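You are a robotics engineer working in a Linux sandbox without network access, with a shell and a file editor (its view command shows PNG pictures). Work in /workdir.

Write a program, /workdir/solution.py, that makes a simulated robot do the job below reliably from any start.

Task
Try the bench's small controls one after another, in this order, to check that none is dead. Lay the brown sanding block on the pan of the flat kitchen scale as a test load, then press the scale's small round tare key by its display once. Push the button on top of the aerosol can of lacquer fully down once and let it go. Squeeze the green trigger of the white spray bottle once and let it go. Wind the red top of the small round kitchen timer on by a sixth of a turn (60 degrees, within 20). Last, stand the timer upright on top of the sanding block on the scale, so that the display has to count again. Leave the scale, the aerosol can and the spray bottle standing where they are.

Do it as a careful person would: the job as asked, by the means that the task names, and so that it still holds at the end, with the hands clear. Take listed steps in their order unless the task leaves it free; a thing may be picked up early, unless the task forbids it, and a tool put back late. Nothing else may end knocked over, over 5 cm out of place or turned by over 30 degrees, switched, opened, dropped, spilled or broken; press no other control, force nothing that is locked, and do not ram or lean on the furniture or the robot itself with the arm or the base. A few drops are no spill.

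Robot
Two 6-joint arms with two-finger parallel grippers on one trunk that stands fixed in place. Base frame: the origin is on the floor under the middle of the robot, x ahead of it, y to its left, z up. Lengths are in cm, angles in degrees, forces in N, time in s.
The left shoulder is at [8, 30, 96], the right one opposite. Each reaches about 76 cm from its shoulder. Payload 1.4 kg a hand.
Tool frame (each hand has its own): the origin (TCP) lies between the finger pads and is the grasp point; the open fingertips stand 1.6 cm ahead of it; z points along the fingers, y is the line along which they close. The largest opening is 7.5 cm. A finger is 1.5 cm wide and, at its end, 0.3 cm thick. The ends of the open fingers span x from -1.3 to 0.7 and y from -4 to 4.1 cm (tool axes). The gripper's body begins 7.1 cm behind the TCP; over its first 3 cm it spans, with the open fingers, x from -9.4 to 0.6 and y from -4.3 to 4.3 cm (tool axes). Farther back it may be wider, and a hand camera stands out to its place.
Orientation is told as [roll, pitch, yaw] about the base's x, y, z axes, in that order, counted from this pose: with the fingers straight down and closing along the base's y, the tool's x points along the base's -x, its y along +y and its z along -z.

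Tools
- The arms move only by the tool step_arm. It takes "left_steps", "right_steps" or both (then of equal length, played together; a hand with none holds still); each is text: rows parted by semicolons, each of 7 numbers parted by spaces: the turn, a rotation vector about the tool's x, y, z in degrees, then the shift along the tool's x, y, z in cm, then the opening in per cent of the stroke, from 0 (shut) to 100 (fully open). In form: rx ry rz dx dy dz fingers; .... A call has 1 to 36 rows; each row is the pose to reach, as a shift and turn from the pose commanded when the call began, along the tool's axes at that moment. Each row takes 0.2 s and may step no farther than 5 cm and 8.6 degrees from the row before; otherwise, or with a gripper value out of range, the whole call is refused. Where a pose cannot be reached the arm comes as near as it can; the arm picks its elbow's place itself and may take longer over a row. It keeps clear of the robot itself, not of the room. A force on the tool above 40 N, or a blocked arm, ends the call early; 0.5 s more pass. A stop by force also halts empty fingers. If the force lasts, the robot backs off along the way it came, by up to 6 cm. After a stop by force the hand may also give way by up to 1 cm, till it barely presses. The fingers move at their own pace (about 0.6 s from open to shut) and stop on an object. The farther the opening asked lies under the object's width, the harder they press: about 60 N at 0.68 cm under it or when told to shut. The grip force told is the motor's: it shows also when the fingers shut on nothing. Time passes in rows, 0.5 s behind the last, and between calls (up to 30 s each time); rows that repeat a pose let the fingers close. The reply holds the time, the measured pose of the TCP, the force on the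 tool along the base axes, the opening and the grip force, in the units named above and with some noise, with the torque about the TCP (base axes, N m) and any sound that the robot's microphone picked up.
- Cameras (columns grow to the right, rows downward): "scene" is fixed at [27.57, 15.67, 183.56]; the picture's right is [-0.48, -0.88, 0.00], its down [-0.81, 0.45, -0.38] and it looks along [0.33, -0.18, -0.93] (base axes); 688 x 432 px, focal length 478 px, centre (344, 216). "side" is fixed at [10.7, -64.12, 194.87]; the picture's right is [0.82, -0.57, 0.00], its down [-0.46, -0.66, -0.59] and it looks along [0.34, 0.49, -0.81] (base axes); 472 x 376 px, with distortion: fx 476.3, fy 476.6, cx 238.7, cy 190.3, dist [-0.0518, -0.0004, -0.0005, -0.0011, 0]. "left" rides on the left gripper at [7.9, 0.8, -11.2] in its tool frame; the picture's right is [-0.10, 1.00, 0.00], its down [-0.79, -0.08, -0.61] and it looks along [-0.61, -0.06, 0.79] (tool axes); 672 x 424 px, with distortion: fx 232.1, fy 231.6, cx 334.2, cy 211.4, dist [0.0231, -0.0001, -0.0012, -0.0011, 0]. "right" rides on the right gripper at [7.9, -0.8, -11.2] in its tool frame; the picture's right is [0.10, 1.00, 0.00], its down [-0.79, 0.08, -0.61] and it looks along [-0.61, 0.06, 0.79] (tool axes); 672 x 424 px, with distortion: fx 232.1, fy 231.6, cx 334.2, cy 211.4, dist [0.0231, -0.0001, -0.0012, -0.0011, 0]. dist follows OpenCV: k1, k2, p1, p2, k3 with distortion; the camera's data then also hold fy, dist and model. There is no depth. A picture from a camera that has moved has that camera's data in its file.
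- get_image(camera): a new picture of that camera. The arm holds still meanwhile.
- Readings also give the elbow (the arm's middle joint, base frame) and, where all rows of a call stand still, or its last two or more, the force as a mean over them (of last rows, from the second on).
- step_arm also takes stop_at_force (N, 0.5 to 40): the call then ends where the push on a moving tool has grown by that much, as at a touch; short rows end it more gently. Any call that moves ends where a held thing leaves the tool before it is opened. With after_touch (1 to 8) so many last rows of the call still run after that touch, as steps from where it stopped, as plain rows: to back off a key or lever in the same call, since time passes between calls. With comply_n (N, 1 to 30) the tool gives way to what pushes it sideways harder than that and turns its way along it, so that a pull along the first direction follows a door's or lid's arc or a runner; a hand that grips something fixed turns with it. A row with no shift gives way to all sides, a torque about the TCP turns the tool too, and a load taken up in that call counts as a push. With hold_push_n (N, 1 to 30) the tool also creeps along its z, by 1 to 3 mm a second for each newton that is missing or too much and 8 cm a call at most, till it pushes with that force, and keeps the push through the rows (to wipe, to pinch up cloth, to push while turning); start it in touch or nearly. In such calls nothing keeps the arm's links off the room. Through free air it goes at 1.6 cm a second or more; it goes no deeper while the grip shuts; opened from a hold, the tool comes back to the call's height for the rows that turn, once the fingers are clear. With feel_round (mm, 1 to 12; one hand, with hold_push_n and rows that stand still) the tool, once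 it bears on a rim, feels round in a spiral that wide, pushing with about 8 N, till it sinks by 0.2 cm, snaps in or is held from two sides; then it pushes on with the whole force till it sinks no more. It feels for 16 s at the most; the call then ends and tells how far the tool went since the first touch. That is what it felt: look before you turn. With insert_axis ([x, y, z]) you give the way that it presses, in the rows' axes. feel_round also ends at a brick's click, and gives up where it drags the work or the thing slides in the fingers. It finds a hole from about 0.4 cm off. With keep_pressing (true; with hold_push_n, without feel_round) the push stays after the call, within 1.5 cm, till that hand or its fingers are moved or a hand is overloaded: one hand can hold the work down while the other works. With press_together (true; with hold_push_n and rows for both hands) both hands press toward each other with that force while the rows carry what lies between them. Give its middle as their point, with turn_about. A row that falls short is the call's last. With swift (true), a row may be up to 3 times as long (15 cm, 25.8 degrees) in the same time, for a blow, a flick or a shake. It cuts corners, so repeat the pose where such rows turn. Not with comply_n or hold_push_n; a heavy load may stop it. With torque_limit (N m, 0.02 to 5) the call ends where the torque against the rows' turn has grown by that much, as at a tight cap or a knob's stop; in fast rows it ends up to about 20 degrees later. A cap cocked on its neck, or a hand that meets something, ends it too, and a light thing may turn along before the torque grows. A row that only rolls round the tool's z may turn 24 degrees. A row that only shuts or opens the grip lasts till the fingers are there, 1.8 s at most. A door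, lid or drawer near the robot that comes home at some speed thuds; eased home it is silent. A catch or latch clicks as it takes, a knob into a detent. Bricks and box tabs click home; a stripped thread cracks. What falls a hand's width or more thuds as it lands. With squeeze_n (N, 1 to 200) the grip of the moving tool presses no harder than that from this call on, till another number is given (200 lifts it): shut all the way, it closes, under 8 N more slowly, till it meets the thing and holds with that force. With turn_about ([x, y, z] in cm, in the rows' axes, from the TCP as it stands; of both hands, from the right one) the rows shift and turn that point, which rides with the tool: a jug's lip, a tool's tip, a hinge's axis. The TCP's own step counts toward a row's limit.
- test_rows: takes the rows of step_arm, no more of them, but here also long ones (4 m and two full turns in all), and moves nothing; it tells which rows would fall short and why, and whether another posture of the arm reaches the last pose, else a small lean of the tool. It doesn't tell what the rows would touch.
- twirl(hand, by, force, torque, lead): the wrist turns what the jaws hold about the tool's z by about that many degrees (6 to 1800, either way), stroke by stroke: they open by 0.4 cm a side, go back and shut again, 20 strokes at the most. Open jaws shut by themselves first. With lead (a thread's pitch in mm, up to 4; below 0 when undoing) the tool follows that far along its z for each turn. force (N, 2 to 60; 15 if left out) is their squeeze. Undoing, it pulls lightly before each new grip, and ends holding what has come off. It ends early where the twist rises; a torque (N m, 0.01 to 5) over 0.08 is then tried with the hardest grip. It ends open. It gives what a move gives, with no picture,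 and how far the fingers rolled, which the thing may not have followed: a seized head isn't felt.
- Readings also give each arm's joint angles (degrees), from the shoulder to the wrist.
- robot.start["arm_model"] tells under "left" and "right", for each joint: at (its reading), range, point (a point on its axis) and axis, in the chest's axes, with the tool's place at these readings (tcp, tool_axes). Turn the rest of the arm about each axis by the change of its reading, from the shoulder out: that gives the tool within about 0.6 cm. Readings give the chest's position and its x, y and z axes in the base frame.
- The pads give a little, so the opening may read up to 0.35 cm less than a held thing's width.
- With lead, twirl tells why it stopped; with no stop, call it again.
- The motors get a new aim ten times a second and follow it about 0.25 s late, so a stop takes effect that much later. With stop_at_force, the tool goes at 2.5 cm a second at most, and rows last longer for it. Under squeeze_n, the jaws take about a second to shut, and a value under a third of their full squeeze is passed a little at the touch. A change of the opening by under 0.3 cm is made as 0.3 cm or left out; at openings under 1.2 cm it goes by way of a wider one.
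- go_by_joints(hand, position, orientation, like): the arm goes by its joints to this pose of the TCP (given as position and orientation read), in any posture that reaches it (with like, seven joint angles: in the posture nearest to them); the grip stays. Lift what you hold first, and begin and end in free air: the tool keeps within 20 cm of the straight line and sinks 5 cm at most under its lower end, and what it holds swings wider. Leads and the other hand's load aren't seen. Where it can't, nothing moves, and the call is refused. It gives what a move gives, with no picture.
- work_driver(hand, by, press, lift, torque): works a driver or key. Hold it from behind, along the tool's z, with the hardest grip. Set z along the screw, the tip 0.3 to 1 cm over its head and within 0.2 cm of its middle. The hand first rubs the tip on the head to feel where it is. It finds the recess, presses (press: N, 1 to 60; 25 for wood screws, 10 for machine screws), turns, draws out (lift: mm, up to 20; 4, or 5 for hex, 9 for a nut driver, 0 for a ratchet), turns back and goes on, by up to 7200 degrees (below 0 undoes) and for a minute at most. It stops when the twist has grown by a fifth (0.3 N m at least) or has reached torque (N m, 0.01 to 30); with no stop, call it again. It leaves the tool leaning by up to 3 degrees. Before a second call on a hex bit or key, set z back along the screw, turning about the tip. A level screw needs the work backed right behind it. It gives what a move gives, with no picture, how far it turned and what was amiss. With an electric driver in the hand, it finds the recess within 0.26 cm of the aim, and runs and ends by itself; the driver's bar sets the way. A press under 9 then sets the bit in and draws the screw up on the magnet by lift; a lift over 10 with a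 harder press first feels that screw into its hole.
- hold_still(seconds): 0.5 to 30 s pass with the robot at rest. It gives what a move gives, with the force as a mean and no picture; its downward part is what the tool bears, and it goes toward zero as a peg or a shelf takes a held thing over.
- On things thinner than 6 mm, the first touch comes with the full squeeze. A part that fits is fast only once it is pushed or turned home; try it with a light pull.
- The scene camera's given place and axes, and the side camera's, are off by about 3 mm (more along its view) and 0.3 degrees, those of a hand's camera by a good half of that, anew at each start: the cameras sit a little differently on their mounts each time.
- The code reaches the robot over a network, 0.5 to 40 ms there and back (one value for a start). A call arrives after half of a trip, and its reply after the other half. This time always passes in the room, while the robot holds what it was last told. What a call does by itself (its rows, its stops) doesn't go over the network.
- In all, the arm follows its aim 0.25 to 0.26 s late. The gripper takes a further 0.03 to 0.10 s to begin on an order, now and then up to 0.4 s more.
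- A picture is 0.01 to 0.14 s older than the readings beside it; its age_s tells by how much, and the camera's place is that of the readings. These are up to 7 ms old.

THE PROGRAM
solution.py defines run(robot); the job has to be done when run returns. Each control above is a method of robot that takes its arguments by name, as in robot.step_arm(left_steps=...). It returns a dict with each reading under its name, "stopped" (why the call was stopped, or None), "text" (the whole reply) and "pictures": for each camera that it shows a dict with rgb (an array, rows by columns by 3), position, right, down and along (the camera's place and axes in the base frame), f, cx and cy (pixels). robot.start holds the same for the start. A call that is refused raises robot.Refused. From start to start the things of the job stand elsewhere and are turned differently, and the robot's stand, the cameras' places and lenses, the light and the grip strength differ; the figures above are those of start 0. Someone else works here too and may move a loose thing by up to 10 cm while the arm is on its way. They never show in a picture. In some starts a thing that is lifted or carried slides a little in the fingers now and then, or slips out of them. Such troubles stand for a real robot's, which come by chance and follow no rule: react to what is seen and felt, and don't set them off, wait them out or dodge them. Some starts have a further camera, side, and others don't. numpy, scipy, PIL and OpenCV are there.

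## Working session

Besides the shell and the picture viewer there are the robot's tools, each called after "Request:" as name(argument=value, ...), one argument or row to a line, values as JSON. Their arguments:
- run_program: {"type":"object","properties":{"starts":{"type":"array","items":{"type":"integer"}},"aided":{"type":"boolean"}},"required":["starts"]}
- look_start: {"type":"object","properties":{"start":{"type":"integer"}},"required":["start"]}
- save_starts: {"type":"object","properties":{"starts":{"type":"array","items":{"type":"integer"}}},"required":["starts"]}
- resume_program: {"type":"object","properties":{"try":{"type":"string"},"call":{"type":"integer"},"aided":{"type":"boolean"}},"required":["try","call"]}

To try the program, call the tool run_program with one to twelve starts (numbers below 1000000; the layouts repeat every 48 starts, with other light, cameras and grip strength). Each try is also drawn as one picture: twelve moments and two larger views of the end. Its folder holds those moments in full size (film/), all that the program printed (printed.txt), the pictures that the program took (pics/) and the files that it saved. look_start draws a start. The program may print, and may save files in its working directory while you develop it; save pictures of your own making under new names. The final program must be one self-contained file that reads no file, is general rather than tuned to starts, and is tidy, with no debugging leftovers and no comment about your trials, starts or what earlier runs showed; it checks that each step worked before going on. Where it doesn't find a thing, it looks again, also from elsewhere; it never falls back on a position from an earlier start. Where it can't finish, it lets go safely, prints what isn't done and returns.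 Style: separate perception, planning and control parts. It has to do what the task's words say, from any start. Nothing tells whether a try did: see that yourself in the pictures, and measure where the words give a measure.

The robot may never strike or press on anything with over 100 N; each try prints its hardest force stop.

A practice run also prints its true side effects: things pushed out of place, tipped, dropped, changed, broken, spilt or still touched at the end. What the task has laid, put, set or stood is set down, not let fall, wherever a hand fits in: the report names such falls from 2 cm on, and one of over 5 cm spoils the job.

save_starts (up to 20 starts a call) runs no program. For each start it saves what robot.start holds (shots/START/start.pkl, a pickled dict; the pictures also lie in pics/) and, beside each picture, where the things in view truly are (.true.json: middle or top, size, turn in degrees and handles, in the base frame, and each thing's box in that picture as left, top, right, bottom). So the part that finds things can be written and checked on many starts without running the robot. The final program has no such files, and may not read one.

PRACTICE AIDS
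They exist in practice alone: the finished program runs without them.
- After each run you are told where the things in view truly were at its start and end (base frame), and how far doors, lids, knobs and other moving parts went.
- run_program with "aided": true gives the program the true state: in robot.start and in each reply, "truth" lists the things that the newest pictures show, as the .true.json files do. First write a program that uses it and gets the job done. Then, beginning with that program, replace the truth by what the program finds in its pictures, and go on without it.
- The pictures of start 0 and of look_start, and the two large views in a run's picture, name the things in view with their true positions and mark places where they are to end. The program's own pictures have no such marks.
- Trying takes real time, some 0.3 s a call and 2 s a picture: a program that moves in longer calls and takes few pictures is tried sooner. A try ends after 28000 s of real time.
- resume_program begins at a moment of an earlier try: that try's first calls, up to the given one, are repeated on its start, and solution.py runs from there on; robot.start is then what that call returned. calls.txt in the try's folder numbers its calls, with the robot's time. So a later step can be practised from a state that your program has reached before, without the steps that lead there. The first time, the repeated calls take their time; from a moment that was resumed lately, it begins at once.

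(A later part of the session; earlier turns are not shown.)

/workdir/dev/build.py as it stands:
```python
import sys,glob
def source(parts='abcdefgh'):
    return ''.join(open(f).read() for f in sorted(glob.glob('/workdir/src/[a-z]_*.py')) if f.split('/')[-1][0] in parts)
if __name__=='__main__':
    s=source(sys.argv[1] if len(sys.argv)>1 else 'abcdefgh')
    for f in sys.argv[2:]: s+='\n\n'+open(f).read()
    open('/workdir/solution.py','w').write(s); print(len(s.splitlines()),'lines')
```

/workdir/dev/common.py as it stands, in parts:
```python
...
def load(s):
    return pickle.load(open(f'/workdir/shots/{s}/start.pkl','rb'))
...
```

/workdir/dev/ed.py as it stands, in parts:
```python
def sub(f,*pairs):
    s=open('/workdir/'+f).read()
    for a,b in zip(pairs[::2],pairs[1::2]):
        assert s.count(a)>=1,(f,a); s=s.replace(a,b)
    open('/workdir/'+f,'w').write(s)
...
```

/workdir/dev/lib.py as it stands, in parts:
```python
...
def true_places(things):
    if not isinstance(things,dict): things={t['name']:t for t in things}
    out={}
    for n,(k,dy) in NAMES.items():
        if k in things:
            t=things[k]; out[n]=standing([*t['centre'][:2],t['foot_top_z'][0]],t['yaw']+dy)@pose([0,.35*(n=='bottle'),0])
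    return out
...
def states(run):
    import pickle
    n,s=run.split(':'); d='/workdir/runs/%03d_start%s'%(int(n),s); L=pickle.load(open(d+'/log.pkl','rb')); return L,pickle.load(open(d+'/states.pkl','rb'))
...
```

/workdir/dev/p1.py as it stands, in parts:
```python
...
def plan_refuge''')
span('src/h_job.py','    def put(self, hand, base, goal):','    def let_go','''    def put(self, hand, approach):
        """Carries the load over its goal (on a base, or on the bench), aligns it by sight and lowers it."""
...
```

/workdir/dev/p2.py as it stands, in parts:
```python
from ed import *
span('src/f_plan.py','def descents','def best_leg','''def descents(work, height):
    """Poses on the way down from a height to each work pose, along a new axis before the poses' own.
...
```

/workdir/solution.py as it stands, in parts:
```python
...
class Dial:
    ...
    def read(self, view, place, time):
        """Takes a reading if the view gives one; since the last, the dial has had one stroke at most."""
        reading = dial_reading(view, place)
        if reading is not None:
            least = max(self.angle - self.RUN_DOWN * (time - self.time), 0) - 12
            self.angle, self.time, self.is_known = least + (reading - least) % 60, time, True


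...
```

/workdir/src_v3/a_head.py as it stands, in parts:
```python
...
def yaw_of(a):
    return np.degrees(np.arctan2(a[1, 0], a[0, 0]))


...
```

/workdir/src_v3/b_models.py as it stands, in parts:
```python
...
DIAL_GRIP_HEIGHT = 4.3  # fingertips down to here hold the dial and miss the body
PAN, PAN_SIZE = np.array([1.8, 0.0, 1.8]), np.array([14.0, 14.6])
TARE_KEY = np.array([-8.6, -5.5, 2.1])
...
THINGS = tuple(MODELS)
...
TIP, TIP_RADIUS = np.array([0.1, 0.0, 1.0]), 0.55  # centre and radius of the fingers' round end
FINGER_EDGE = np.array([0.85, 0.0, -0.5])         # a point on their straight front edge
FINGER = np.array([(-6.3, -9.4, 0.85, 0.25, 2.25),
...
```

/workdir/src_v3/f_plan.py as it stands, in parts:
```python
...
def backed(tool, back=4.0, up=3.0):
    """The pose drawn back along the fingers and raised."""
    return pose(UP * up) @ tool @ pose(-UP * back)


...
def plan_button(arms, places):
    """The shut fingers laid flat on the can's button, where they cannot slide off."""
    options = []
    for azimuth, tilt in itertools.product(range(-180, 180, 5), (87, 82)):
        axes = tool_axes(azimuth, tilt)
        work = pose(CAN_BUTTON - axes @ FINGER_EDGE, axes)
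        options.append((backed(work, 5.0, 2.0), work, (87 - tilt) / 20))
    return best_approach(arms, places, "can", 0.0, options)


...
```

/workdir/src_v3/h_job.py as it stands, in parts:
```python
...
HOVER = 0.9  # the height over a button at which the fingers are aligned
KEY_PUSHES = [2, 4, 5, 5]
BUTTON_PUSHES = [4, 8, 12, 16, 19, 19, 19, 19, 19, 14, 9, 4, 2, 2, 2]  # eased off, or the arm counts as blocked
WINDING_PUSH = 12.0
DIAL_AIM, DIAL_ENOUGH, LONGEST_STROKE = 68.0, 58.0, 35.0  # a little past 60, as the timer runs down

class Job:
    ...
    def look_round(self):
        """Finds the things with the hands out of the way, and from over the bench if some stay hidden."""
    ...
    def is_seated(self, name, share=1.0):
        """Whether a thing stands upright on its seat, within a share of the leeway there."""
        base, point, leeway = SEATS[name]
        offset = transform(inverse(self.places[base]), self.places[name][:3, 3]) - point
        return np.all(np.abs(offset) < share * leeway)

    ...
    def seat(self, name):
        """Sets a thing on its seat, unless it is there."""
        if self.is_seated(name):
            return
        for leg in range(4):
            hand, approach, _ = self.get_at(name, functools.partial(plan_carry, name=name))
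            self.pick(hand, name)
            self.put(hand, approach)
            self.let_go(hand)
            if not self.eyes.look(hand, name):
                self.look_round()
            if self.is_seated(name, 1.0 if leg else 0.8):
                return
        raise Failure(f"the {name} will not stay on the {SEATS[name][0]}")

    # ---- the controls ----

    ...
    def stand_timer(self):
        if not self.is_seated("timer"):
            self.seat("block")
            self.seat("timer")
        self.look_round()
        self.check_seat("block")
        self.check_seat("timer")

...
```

```bash
cd /workdir; export OMP_NUM_THREADS=1; cat dev/t21.py; cat dev/lib.py; python3 dev/t21.py '37:74#154,155'
```

```text
from lib import *
import sys,pickle
# replays a run's views with the present code, and draws some
ims=[]
for a in sys.argv[1:]:
    run,want=a.split('#'); want=[int(x) for x in want.split(',')]
    L,SS=states(run); arms={h:Arm(L[0][2],h) for h in HANDS}; places={}
    for S in SS:
        if S['i']>max(want): break
        E=restore(L,S)
        for h in HANDS: E.hands[h].arm=arms[h]
        for n,p in S['places'].items():
            if n not in places or np.linalg.norm(p[:3,3]-places[n][:3,3])>1.6: places[n]=p
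        for n in set(places)-set(S['places']): del places[n]
        E.places=places; c=S['camera']
        if S['i'] in want:
            p=L[S['i']][2]['pictures'][c]; h=E.hands.get(c)
            ims.append(cv2.resize(draw(View(p,h.pose@E.mounts[c]) if h else View(p),E.occluders(),1,label=True),(672,424)))
        v=E.view(c)
        if S['i'] in want: ims.append(cv2.resize(draw(v,E.occluders(),1,label=True),(672,424))); print(a,h and h.arm.offsets)
cv2.imwrite('../out/z.png',np.vstack([np.hstack(ims[i:i+2]) for i in range(0,len(ims),2)])[...,::-1])
import sys; sys.path.insert(0,'/workdir/dev')
from common import *
import common
from build import source
exec(compile(source(),'solution','exec'))
np.set_printoptions(precision=2,suppress=True,linewidth=200)
def lean_of(a): return np.degrees(np.arccos(np.clip(a[2,2],-1,1)))
NAMES={'block':('sanding block',0),'timer':('kitchen timer',-90),'scale':('kitchen scale',90),'can':('lacquer spray can',90),'bottle':('spray bottle',-90),'stamp':('rubber stamp',90)}
def true_places(things):
    if not isinstance(things,dict): things={t['name']:t for t in things}
    out={}
    for n,(k,dy) in NAMES.items():
        if k in things:
            t=things[k]; out[n]=standing([*t['centre'][:2],t['foot_top_z'][0]],t['yaw']+dy)@pose([0,.35*(n=='bottle'),0])
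    return out
class View(View):
    def __init__(s,p,camera=None,balls=np.empty((0,4))):
        super().__init__(p,camera_of(p) if camera is None else camera,balls); s.rgb=p['rgb']
def draw(view,places,S=2,rgb=None,label=False):
    im=cv2.resize(view.rgb if rgb is None else rgb,None,fx=S,fy=S,interpolation=cv2.INTER_CUBIC)
    for n,p in places.items():
        c=Contour(view,n,p,places)
        if not len(c.points): continue
        off,st=c.search(3)
        for uv,o,s in zip((view.project(c.points)+.5)*S-.5,off,st):
            cv2.circle(im,tuple((uv*16).astype(int)),10,(0,255,0) if s>.3 and abs(o)<1.5 else (255,0,255),-1,cv2.LINE_AA,4)
        if label: cv2.putText(im,'%s %.2f'%(n,c.support()),tuple((view.project(c.points).mean(0)*S).astype(int)+10),0,.45,(0,0,255),1)
    return im
def hand_views(n):
    L=runlog(n); last={}
    for i,(name,kw,o) in enumerate(L):
        if not o: continue
        last.update({k:v for k,v in o.items() if k!='pictures'})
        for c,p in o.get('pictures',{}).items(): yield i,c,p,dict(last)
def robot_balls(arms,o):
    out=[]
    for h in HANDS:
        c,r=arms[h].balls(np.array(o[h+'_joint angles'])[Arm.JOINTS],o[h+'_opening']); out.append(np.c_[c[0],r])
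    return np.concatenate(out)
def in_reach(P): return np.min([np.linalg.norm(P[:,:2]-[8,y],axis=1) for y in(30,-30)],0)<76
def states(run):
    import pickle
    n,s=run.split(':'); d='/workdir/runs/%03d_start%s'%(int(n),s); L=pickle.load(open(d+'/log.pkl','rb')); return L,pickle.load(open(d+'/states.pkl','rb'))
def restore(L,S):
    class Stub:
        start=L[0][2]; k=S['i']-1
        def get_image(s,camera):
            for j in list(range(S['i'],len(L))):
                if L[j][0]!='get_image': break
                if camera in L[j][2]['pictures']: return L[j][2]
            raise KeyError(camera)
    r=Stub(); hands={}
    for n,d in S['hands'].items():
        h=Hand.__new__(Hand); h.name,h.readings,h.arm=n,d['readings'],Arm(r.start,n); h.arm.offsets,h.arm.doubt=d['offsets'],d['doubt'].copy(); h.arm.shift=d.get('shift',np.zeros(3)); h.load=d['load'] and Load(*d['load']); hands[n]=h
    E=Eyes.__new__(Eyes); E.robot,E.hands,E.places,E.mounts=r,hands,dict(S['places']),S['mounts']; E.fixed=[c for c in('scene','side') if c in r.start['pictures']]
    return E
37:74#154,155 [-0.07  0.27  0.13  2.02  2.33 -0.76]
37:74#154,155 None
```

View /workdir/out/z.png

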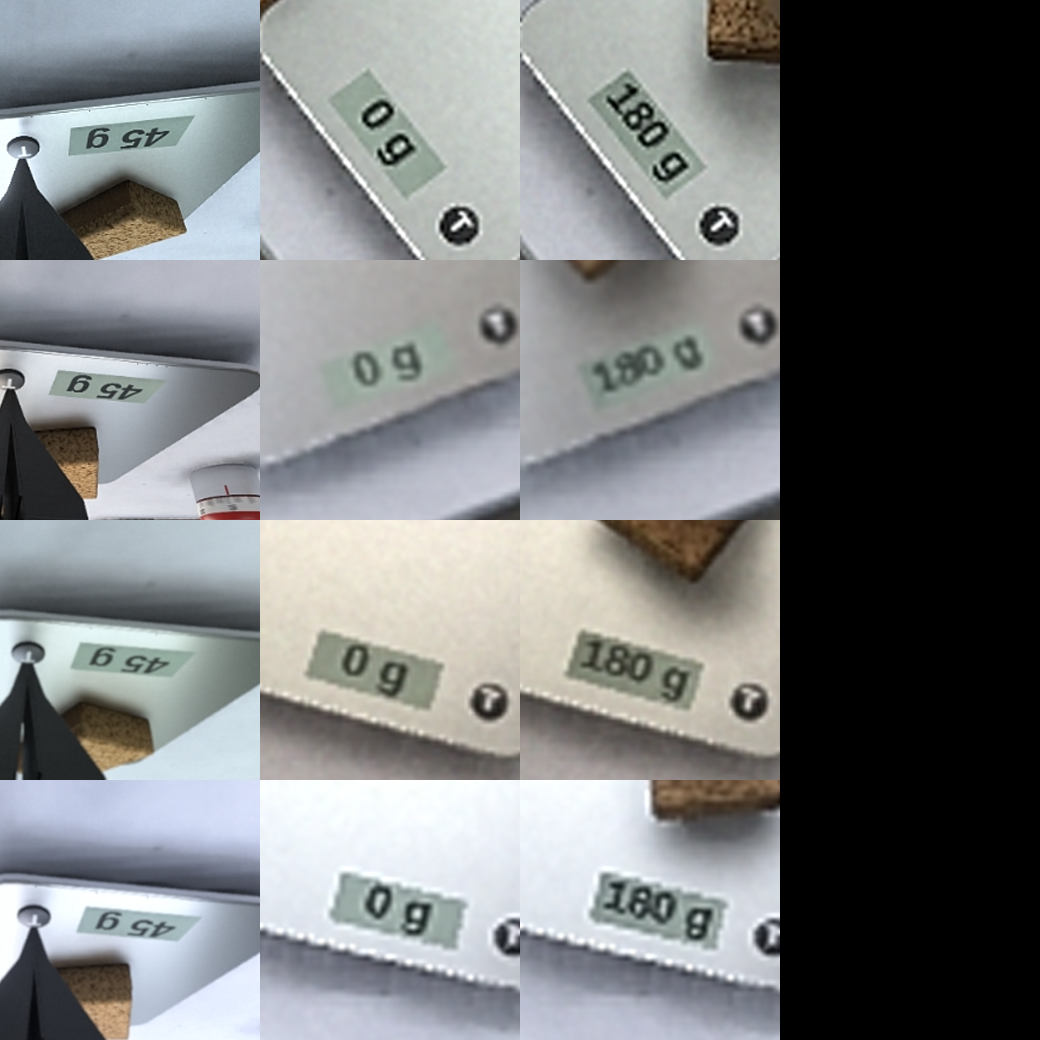

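```bash
cd /workdir/dev; export OMP_NUM_THREADS=1; python3 t21.py '37:74#154,155'; grep -n "look\|search\|survey" ../runs/037_start74/out.txt | grep "bl(" | cut -c1-200
```

```text
37:74#154,155 [-0.07  0.27  0.13  2.02  2.33 -0.76]
37:74#154,155 None
3:  1.5 #3 search block bl(55.7,18.8,80.0|-12)
10:  1.5 #5 search block bl(55.6,18.9,80.0|167)
14:  1.5 #5 survey sc(60.1,4.7,80.0|0) bl(55.6,18.9,80.0|167) ti(62.8,37.4,80.0|0) ca(70.1,-13.5,80.0|0) bo(55.1,-21.3,80.0|1) st(53.2,29.9,80.0|0)
19: 18.1 #9 search block bl(55.7,18.9,80.0|-12)
21: 18.1 #9 survey sc(60.2,4.6,80.0|0) bl(55.7,18.9,80.0|-12) ti(62.8,37.6,80.0|0) ca(70.1,-13.4,80.0|0) bo(55.0,-21.3,80.0|0) st(53.3,29.8,80.0|0)
26: 25.4 #13 search block bl(55.8,18.8,80.0|-12)
28: 25.4 #13 survey sc(60.2,4.7,80.0|0) bl(55.8,18.8,80.0|-12) ti(63.0,37.6,80.0|0) ca(70.1,-13.4,80.0|0) bo(55.1,-21.2,80.0|0) st(53.3,29.8,80.0|0)
32: 34.4 #15 look ok bl(55.4,18.9,80.0|-12)  T bl[55.4, 19.1, 81.5]|168,0 ti[62.5, 37.8, 81.7]|-147,0 0.0 -0.0 -0.0 -0.0
38: 40.8 #19 look ok bl(55.4,18.9,80.0|-11)  T bl[55.4, 19.1, 81.5]|168,0 ti[62.5, 37.8, 81.7]|-147,0 0.0 -0.0 -0.0 -0.0
51: 60.8 #29 look ok bl(62.2,4.7,81.8|-20)  T bl[62.2, 4.8, 83.3]|160,0 ti[62.5, 37.8, 81.7]|-147,0 0.0 -0.0 -0.0 -0.0
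262:337.2 #155 search block bl(57.1,6.6,81.8|160)
263:337.2 #155 look NO bl(57.1,6.6,81.8|160)  T bl[62.2, 4.8, 83.3]|160,0 ti[61.5, 6.3, 88.5]|-25,1 64.5 -0.0 -0.0 -0.0
275:356.9 #163 search block bl(62.4,4.7,81.8|158)
277:356.9 #163 survey sc(60.2,4.9,80.0|0) ca(70.3,-13.1,80.0|0) bo(55.3,-20.9,80.0|-1) st(53.1,30.1,80.0|0) bl(62.4,4.7,81.8|158) ti(61.9,18.0,80.0|0)
295:385.6 #176 look ok bl(62.4,4.8,81.8|159)  T bl[62.2, 4.8, 83.3]|160,0 ti[61.8, 5.2, 88.7]|-26,0 60.9 -0.0 -0.0 -0.0
305:401.1 #184 search block bl(62.4,4.7,81.8|159)
307:401.1 #184 survey sc(60.2,5.0,80.0|0) ca(70.3,-13.0,80.0|0) bo(55.3,-20.9,80.0|-2) st(53.2,30.1,80.0|0) bl(62.4,4.7,81.8|159) ti(62.5,4.8,84.8|0)
```

View /workdir/out/z.png

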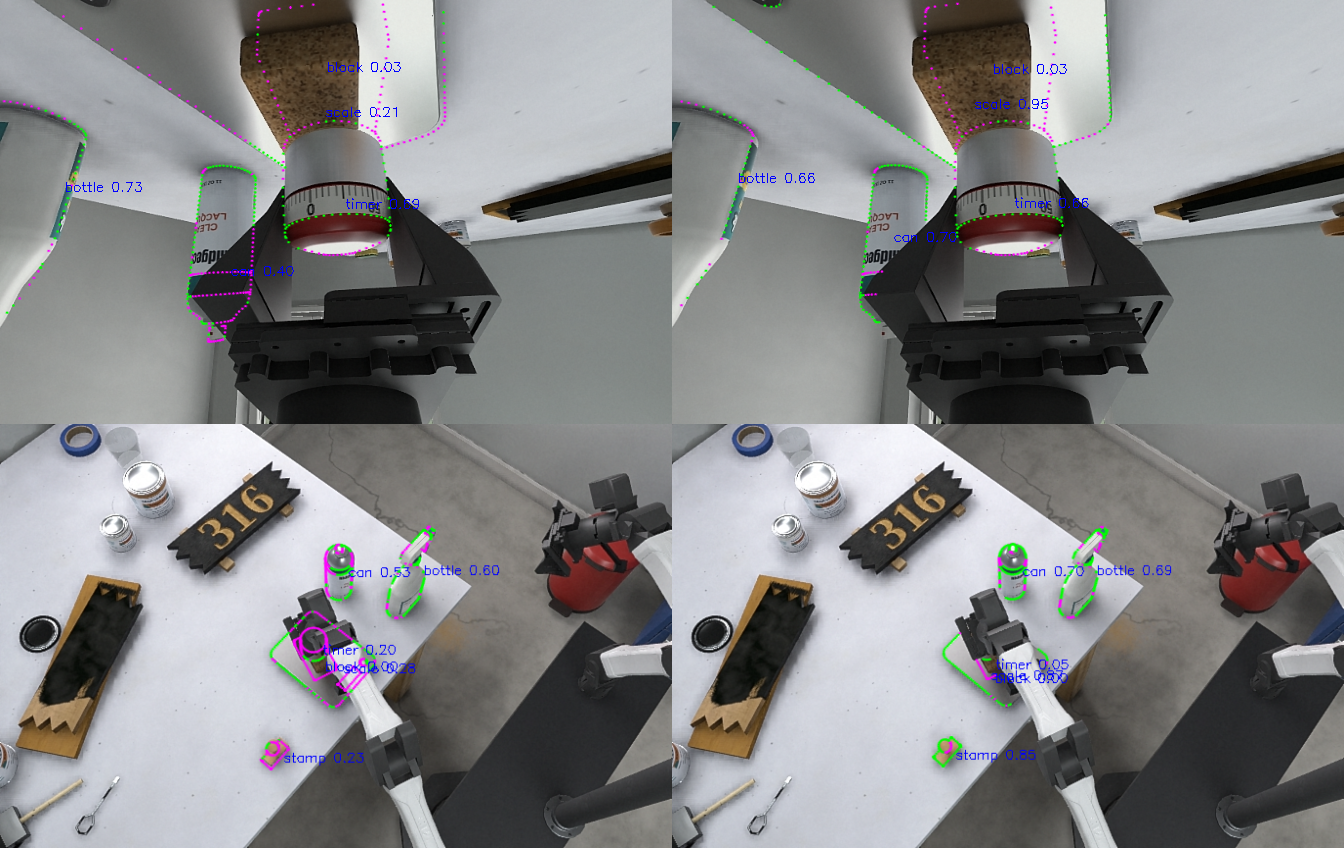

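```bash
cd /workdir/dev; export OMP_NUM_THREADS=1; cat > t46.py <<'E'
from lib import *
import sys
L,SS=states('37:74'); last=None
for S in SS:
    p=S['places'].get('block')
    if p is None: continue
    k=(tuple(p[:2,3].round(1)),int(yaw_of(p)))
    if k!=last: print(S['i'],S['camera'],S['wanted'],np.array(k[0]),k[1],'sc',S['places']['scale'][:2,3].round(1),'ca',S['places']['can'][:2,3].round(1),'st',S['places']['stamp'][:2,3].round(1))
    last=k
E
python3 t46.py
cat > t47.py <<'E'
from lib import *
import sys,glob,pickle
for r in sys.argv[1:]:
  for d in sorted(glob.glob('/workdir/runs/%03d_start*'%int(r))):
    SS=pickle.load(open(d+'/states.pkl','rb')); worst={}
    for S in SS:
        T=true_places(S['truth'])
        for n,p in S['places'].items():
            if n in T and S['i']>13:
                e=np.linalg.norm((p-T[n])[:2,3])
                if e>worst.get(n,(0,))[0]: worst[n]=(round(e,1),S['i'])
    print(d.split('/')[-1],' '.join('%s %.1f#%d'%(n[:2],*worst[n]) for n in THINGS if n in worst))
E
python3 t47.py 34 37
```

```text
4 left None [55.7 18.8] -12 sc [60.3  4.5] ca [ 70.2 -13.5] st [52.3 31.5]
5 right None [55.6 18.9] -12 sc [60.1  4.6] ca [ 70.1 -13.5] st [52.3 31.5]
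8 scene None [55.6 18.9] 167 sc [60.1  4.7] ca [ 70.1 -13.5] st [53.2 29.9]
9 left None [55.6 18.8] 167 sc [60.2  4.7] ca [ 70.1 -13.4] st [53.3 29.8]
11 scene None [55.7 18.9] -12 sc [60.2  4.6] ca [ 70.1 -13.4] st [53.3 29.8]
15 left block [55.8 18.8] -12 sc [60.2  4.7] ca [ 70.1 -13.4] st [53.3 29.8]
19 left block [55.4 18.9] -12 sc [60.2  4.9] ca [ 70.1 -13.3] st [53.3 29.7]
29 left block [62.3  4.7] -20 sc [60.3  4.8] ca [ 70.1 -13.2] st [52.8 29.7]
32 left scale [62.2  4.7] -20 sc [60.3  4.9] ca [ 70.1 -13.2] st [52.8 29.7]
36 left scale [62.3  4.5] -20 sc [60.3  4.8] ca [ 70.1 -13.2] st [52.8 29.7]
38 left scale [62.1  4.5] -20 sc [60.3  4.8] ca [ 70.1 -13.2] st [52.8 29.7]
44 right can [62.1  4.5] -21 sc [60.3  4.9] ca [ 70.1 -13.2] st [52.8 29.7]
79 left timer [62.3  5. ] -22 sc [60.1  4.9] ca [ 70.  -13.3] st [53.1 30. ]
89 left timer [62.3  5.4] -22 sc [60.1  4.9] ca [ 70.1 -13.2] st [53.1 30. ]
103 left timer [62.3  5.6] -22 sc [60.1  5. ] ca [ 70.2 -13.2] st [53.1 30.1]
114 left timer [62.1  5.8] -22 sc [60.2  5.1] ca [ 70.3 -13.2] st [53.1 30.2]
124 left timer [62.1  5.9] -22 sc [60.2  5.1] ca [ 70.3 -13.2] st [53.1 30.1]
136 left timer [61.9  5.8] -22 sc [60.2  5.1] ca [ 70.5 -13.2] st [53.3 30. ]
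147 left timer [62.   5.8] -20 sc [60.2  5.1] ca [ 70.4 -13.2] st [53.2 30.1]
152 left None [61.9  5.9] -20 sc [60.2  5.1] ca [ 70.3 -13.2] st [53.  30.3]
154 left block [61.8  6. ] -20 sc [60.2  5.1] ca [ 70.3 -13.1] st [53.  30.1]
161 scene None [57.1  6.6] 160 sc [60.4  4.9] ca [ 70.3 -13.1] st [53.2 30. ]
165 left timer [62.4  4.7] 158 sc [60.2  4.9] ca [ 70.3 -13.1] st [53.1 30.1]
171 left timer [62.3  4.8] 159 sc [60.3  4.9] ca [ 70.2 -13.1] st [53.1 30.1]
174 left None [62.3  5. ] 159 sc [60.3  4.9] ca [ 70.2 -13.1] st [53.1 30.1]
176 left block [62.3  4.9] 158 sc [60.3  5. ] ca [ 70.2 -13. ] st [53.1 30.1]
180 left timer [62.4  4.8] 159 sc [60.4  5. ] ca [ 70.3 -13. ] st [53.1 30.1]
184 right None [62.4  4.7] 158 sc [60.3  5. ] ca [ 70.3 -13. ] st [53.3 30.1]
034_start60 sc 0.3#36 bl 0.5#27 ti 0.5#45 ca 0.3#138 bo 0.3#38 st 0.2#34
034_start61 sc 0.5#28 bl 0.4#18 ti 0.4#141 ca 0.3#15 bo 0.9#137 st 0.3#30
034_start62 sc 0.4#157 bl 0.5#45 ti 0.4#105 ca 0.4#39 bo 0.5#69 st 0.4#27
034_start63 sc 1.0#15 bl 1.0#18 ti 1.1#18 ca 1.1#14 bo 1.0#14 st 1.0#15
034_start64 sc 0.9#14 bl 0.8#15 ti 1.0#18 ca 1.0#32 bo 1.0#14 st 0.9#15
034_start65 sc 0.6#120 bl 0.6#18 ti 1.1#89 ca 0.4#14 bo 0.4#18 st 0.7#14
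034_start66 sc 0.4#14 bl 0.3#119 ti 0.5#18 ca 0.5#40 bo 0.5#18 st 0.3#118
034_start67 sc 0.3#98 bl 0.6#41 ti 0.9#84 ca 0.3#84 bo 0.4#88 st 0.2#175
034_start68 sc 0.7#15 bl 0.8#18 ti 0.8#18 ca 0.8#14 bo 0.8#16 st 0.7#15
034_start69 sc 0.5#31 bl 0.5#31 ti 0.6#46 ca 0.3#15 bo 0.7#73 st 0.6#27
034_start70 sc 0.4#15 bl 0.5#73 ti 0.5#102 ca 0.6#14 bo 0.6#14 st 0.4#37
034_start94 sc 0.4#27 bl 0.5#18 ti 0.5#162 ca 0.3#167 bo 0.4#18 st 0.4#14
037_start71 sc 0.4#122 bl 0.6#15 ti 0.5#81 ca 0.8#203 bo 0.6#34 st 0.5#26
037_start72 sc 0.8#15 bl 0.8#19 ti 1.1#15 ca 1.0#15 bo 1.0#16 st 1.1#15
037_start73 sc 0.4#121 bl 0.4#121 ti 0.6#121 ca 0.5#15 bo 0.3#80 st 0.3#66
037_start74 sc 0.4#182 bl 5.4#161 ti 0.5#15 ca 0.5#136 bo 0.5#111 st 0.4#22
037_start75 sc 0.4#114 bl 0.6#15 ti 0.6#157 ca 0.5#23 bo 0.4#37 st 0.3#160
037_start76 sc 0.5#24 bl 0.6#28 ti 0.4#15 ca 0.4#15 bo 0.5#22 st 0.4#15
037_start77 sc 0.4#132 bl 0.6#39 ti 0.4#136 ca 0.4#31 bo 0.5#140 st 0.6#24
037_start78 sc 0.4#15 bl 0.5#15 ti 0.5#154 ca 0.6#36 bo 0.8#24 st 0.3#32
037_start79 sc 0.3#15 bl 0.5#15 ti 0.6#38 ca 0.4#43 bo 0.4#15 st 0.5#43
037_start80 sc 0.4#24 bl 0.3#28 ti 1.1#125 ca 0.5#15 bo 0.4#32 st 0.4#15
037_start81 sc 0.4#25 bl 0.5#68 ti 9.1#67 ca 0.7#41 bo 0.7#32 st 0.3#15
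037_start82 sc 0.5#15 bl 0.6#15 ti 0.9#146 ca 0.7#18 bo 0.4#35 st 0.7#15
```

```bash
cd /workdir; python3 - <<'E'
import sys; sys.path.insert(0,'dev')
from ed import *
sub('src/b_models.py','PAN, PAN_SIZE = np.array([1.8, 0.0, 1.8]), np.array([14.0, 14.6])','PAN = np.array([1.8, 0.0, 1.8])',
    'FINGER_EDGE = np.array([0.85, 0.0, -0.5]) ','FINGER_EDGE = np.array([0.85, 0.0, -2.2]) ')
sub('src/f_plan.py','backed(work, 5.0, 2.0)','backed(work, 6.5, 2.0)')
sub('src/h_job.py','''KEY_PUSHES = [2, 4, 5, 5]
BUTTON_PUSHES = [4, 8, 12, 16, 19, 19, 19, 19, 19, 14, 9, 4, 2, 2, 2]  # eased off, or the arm counts as blocked
''','''KEY_PUSHES = [2, 4, 5, 5]
# A touch first, then a brisk push, so that the button does not chatter; eased off, or the arm counts as blocked.
BUTTON_PUSHES = [1, 2, 2.5, 2.5, 2.5, 8, 12, 16, 19, 19, 19, 19, 19, 14, 9, 4, 2, 2, 2]
''','''        if not self.is_seated("timer"):
            self.seat("block")
            self.seat("timer")
        self.look_round()
''','''        self.look_round()
        if not self.is_seated("timer"):
            self.seat("block")
            self.seat("timer")
            self.look_round()
''')
for f in 'a_head b_models c_arm d_perc e_eyes f_plan g_control'.split():
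    s=open('src/%s.py'%f).read().rstrip('\n')+'\n\n\n'; open('src/%s.py'%f,'w').write(s)
E
grep -n PAN_SIZE src/*; python3 dev/build.py; python3 -m pyflakes solution.py; python3 -m pycodestyle --max-line-length=120 solution.py | head; awk 'length>120' solution.py; python3 dev/build.py abcdefgh dev/wrap.py
```

```text
1725 lines
1807 lines
python3.13: No module named pyflakes
python3.13: No module named pycodestyle
```

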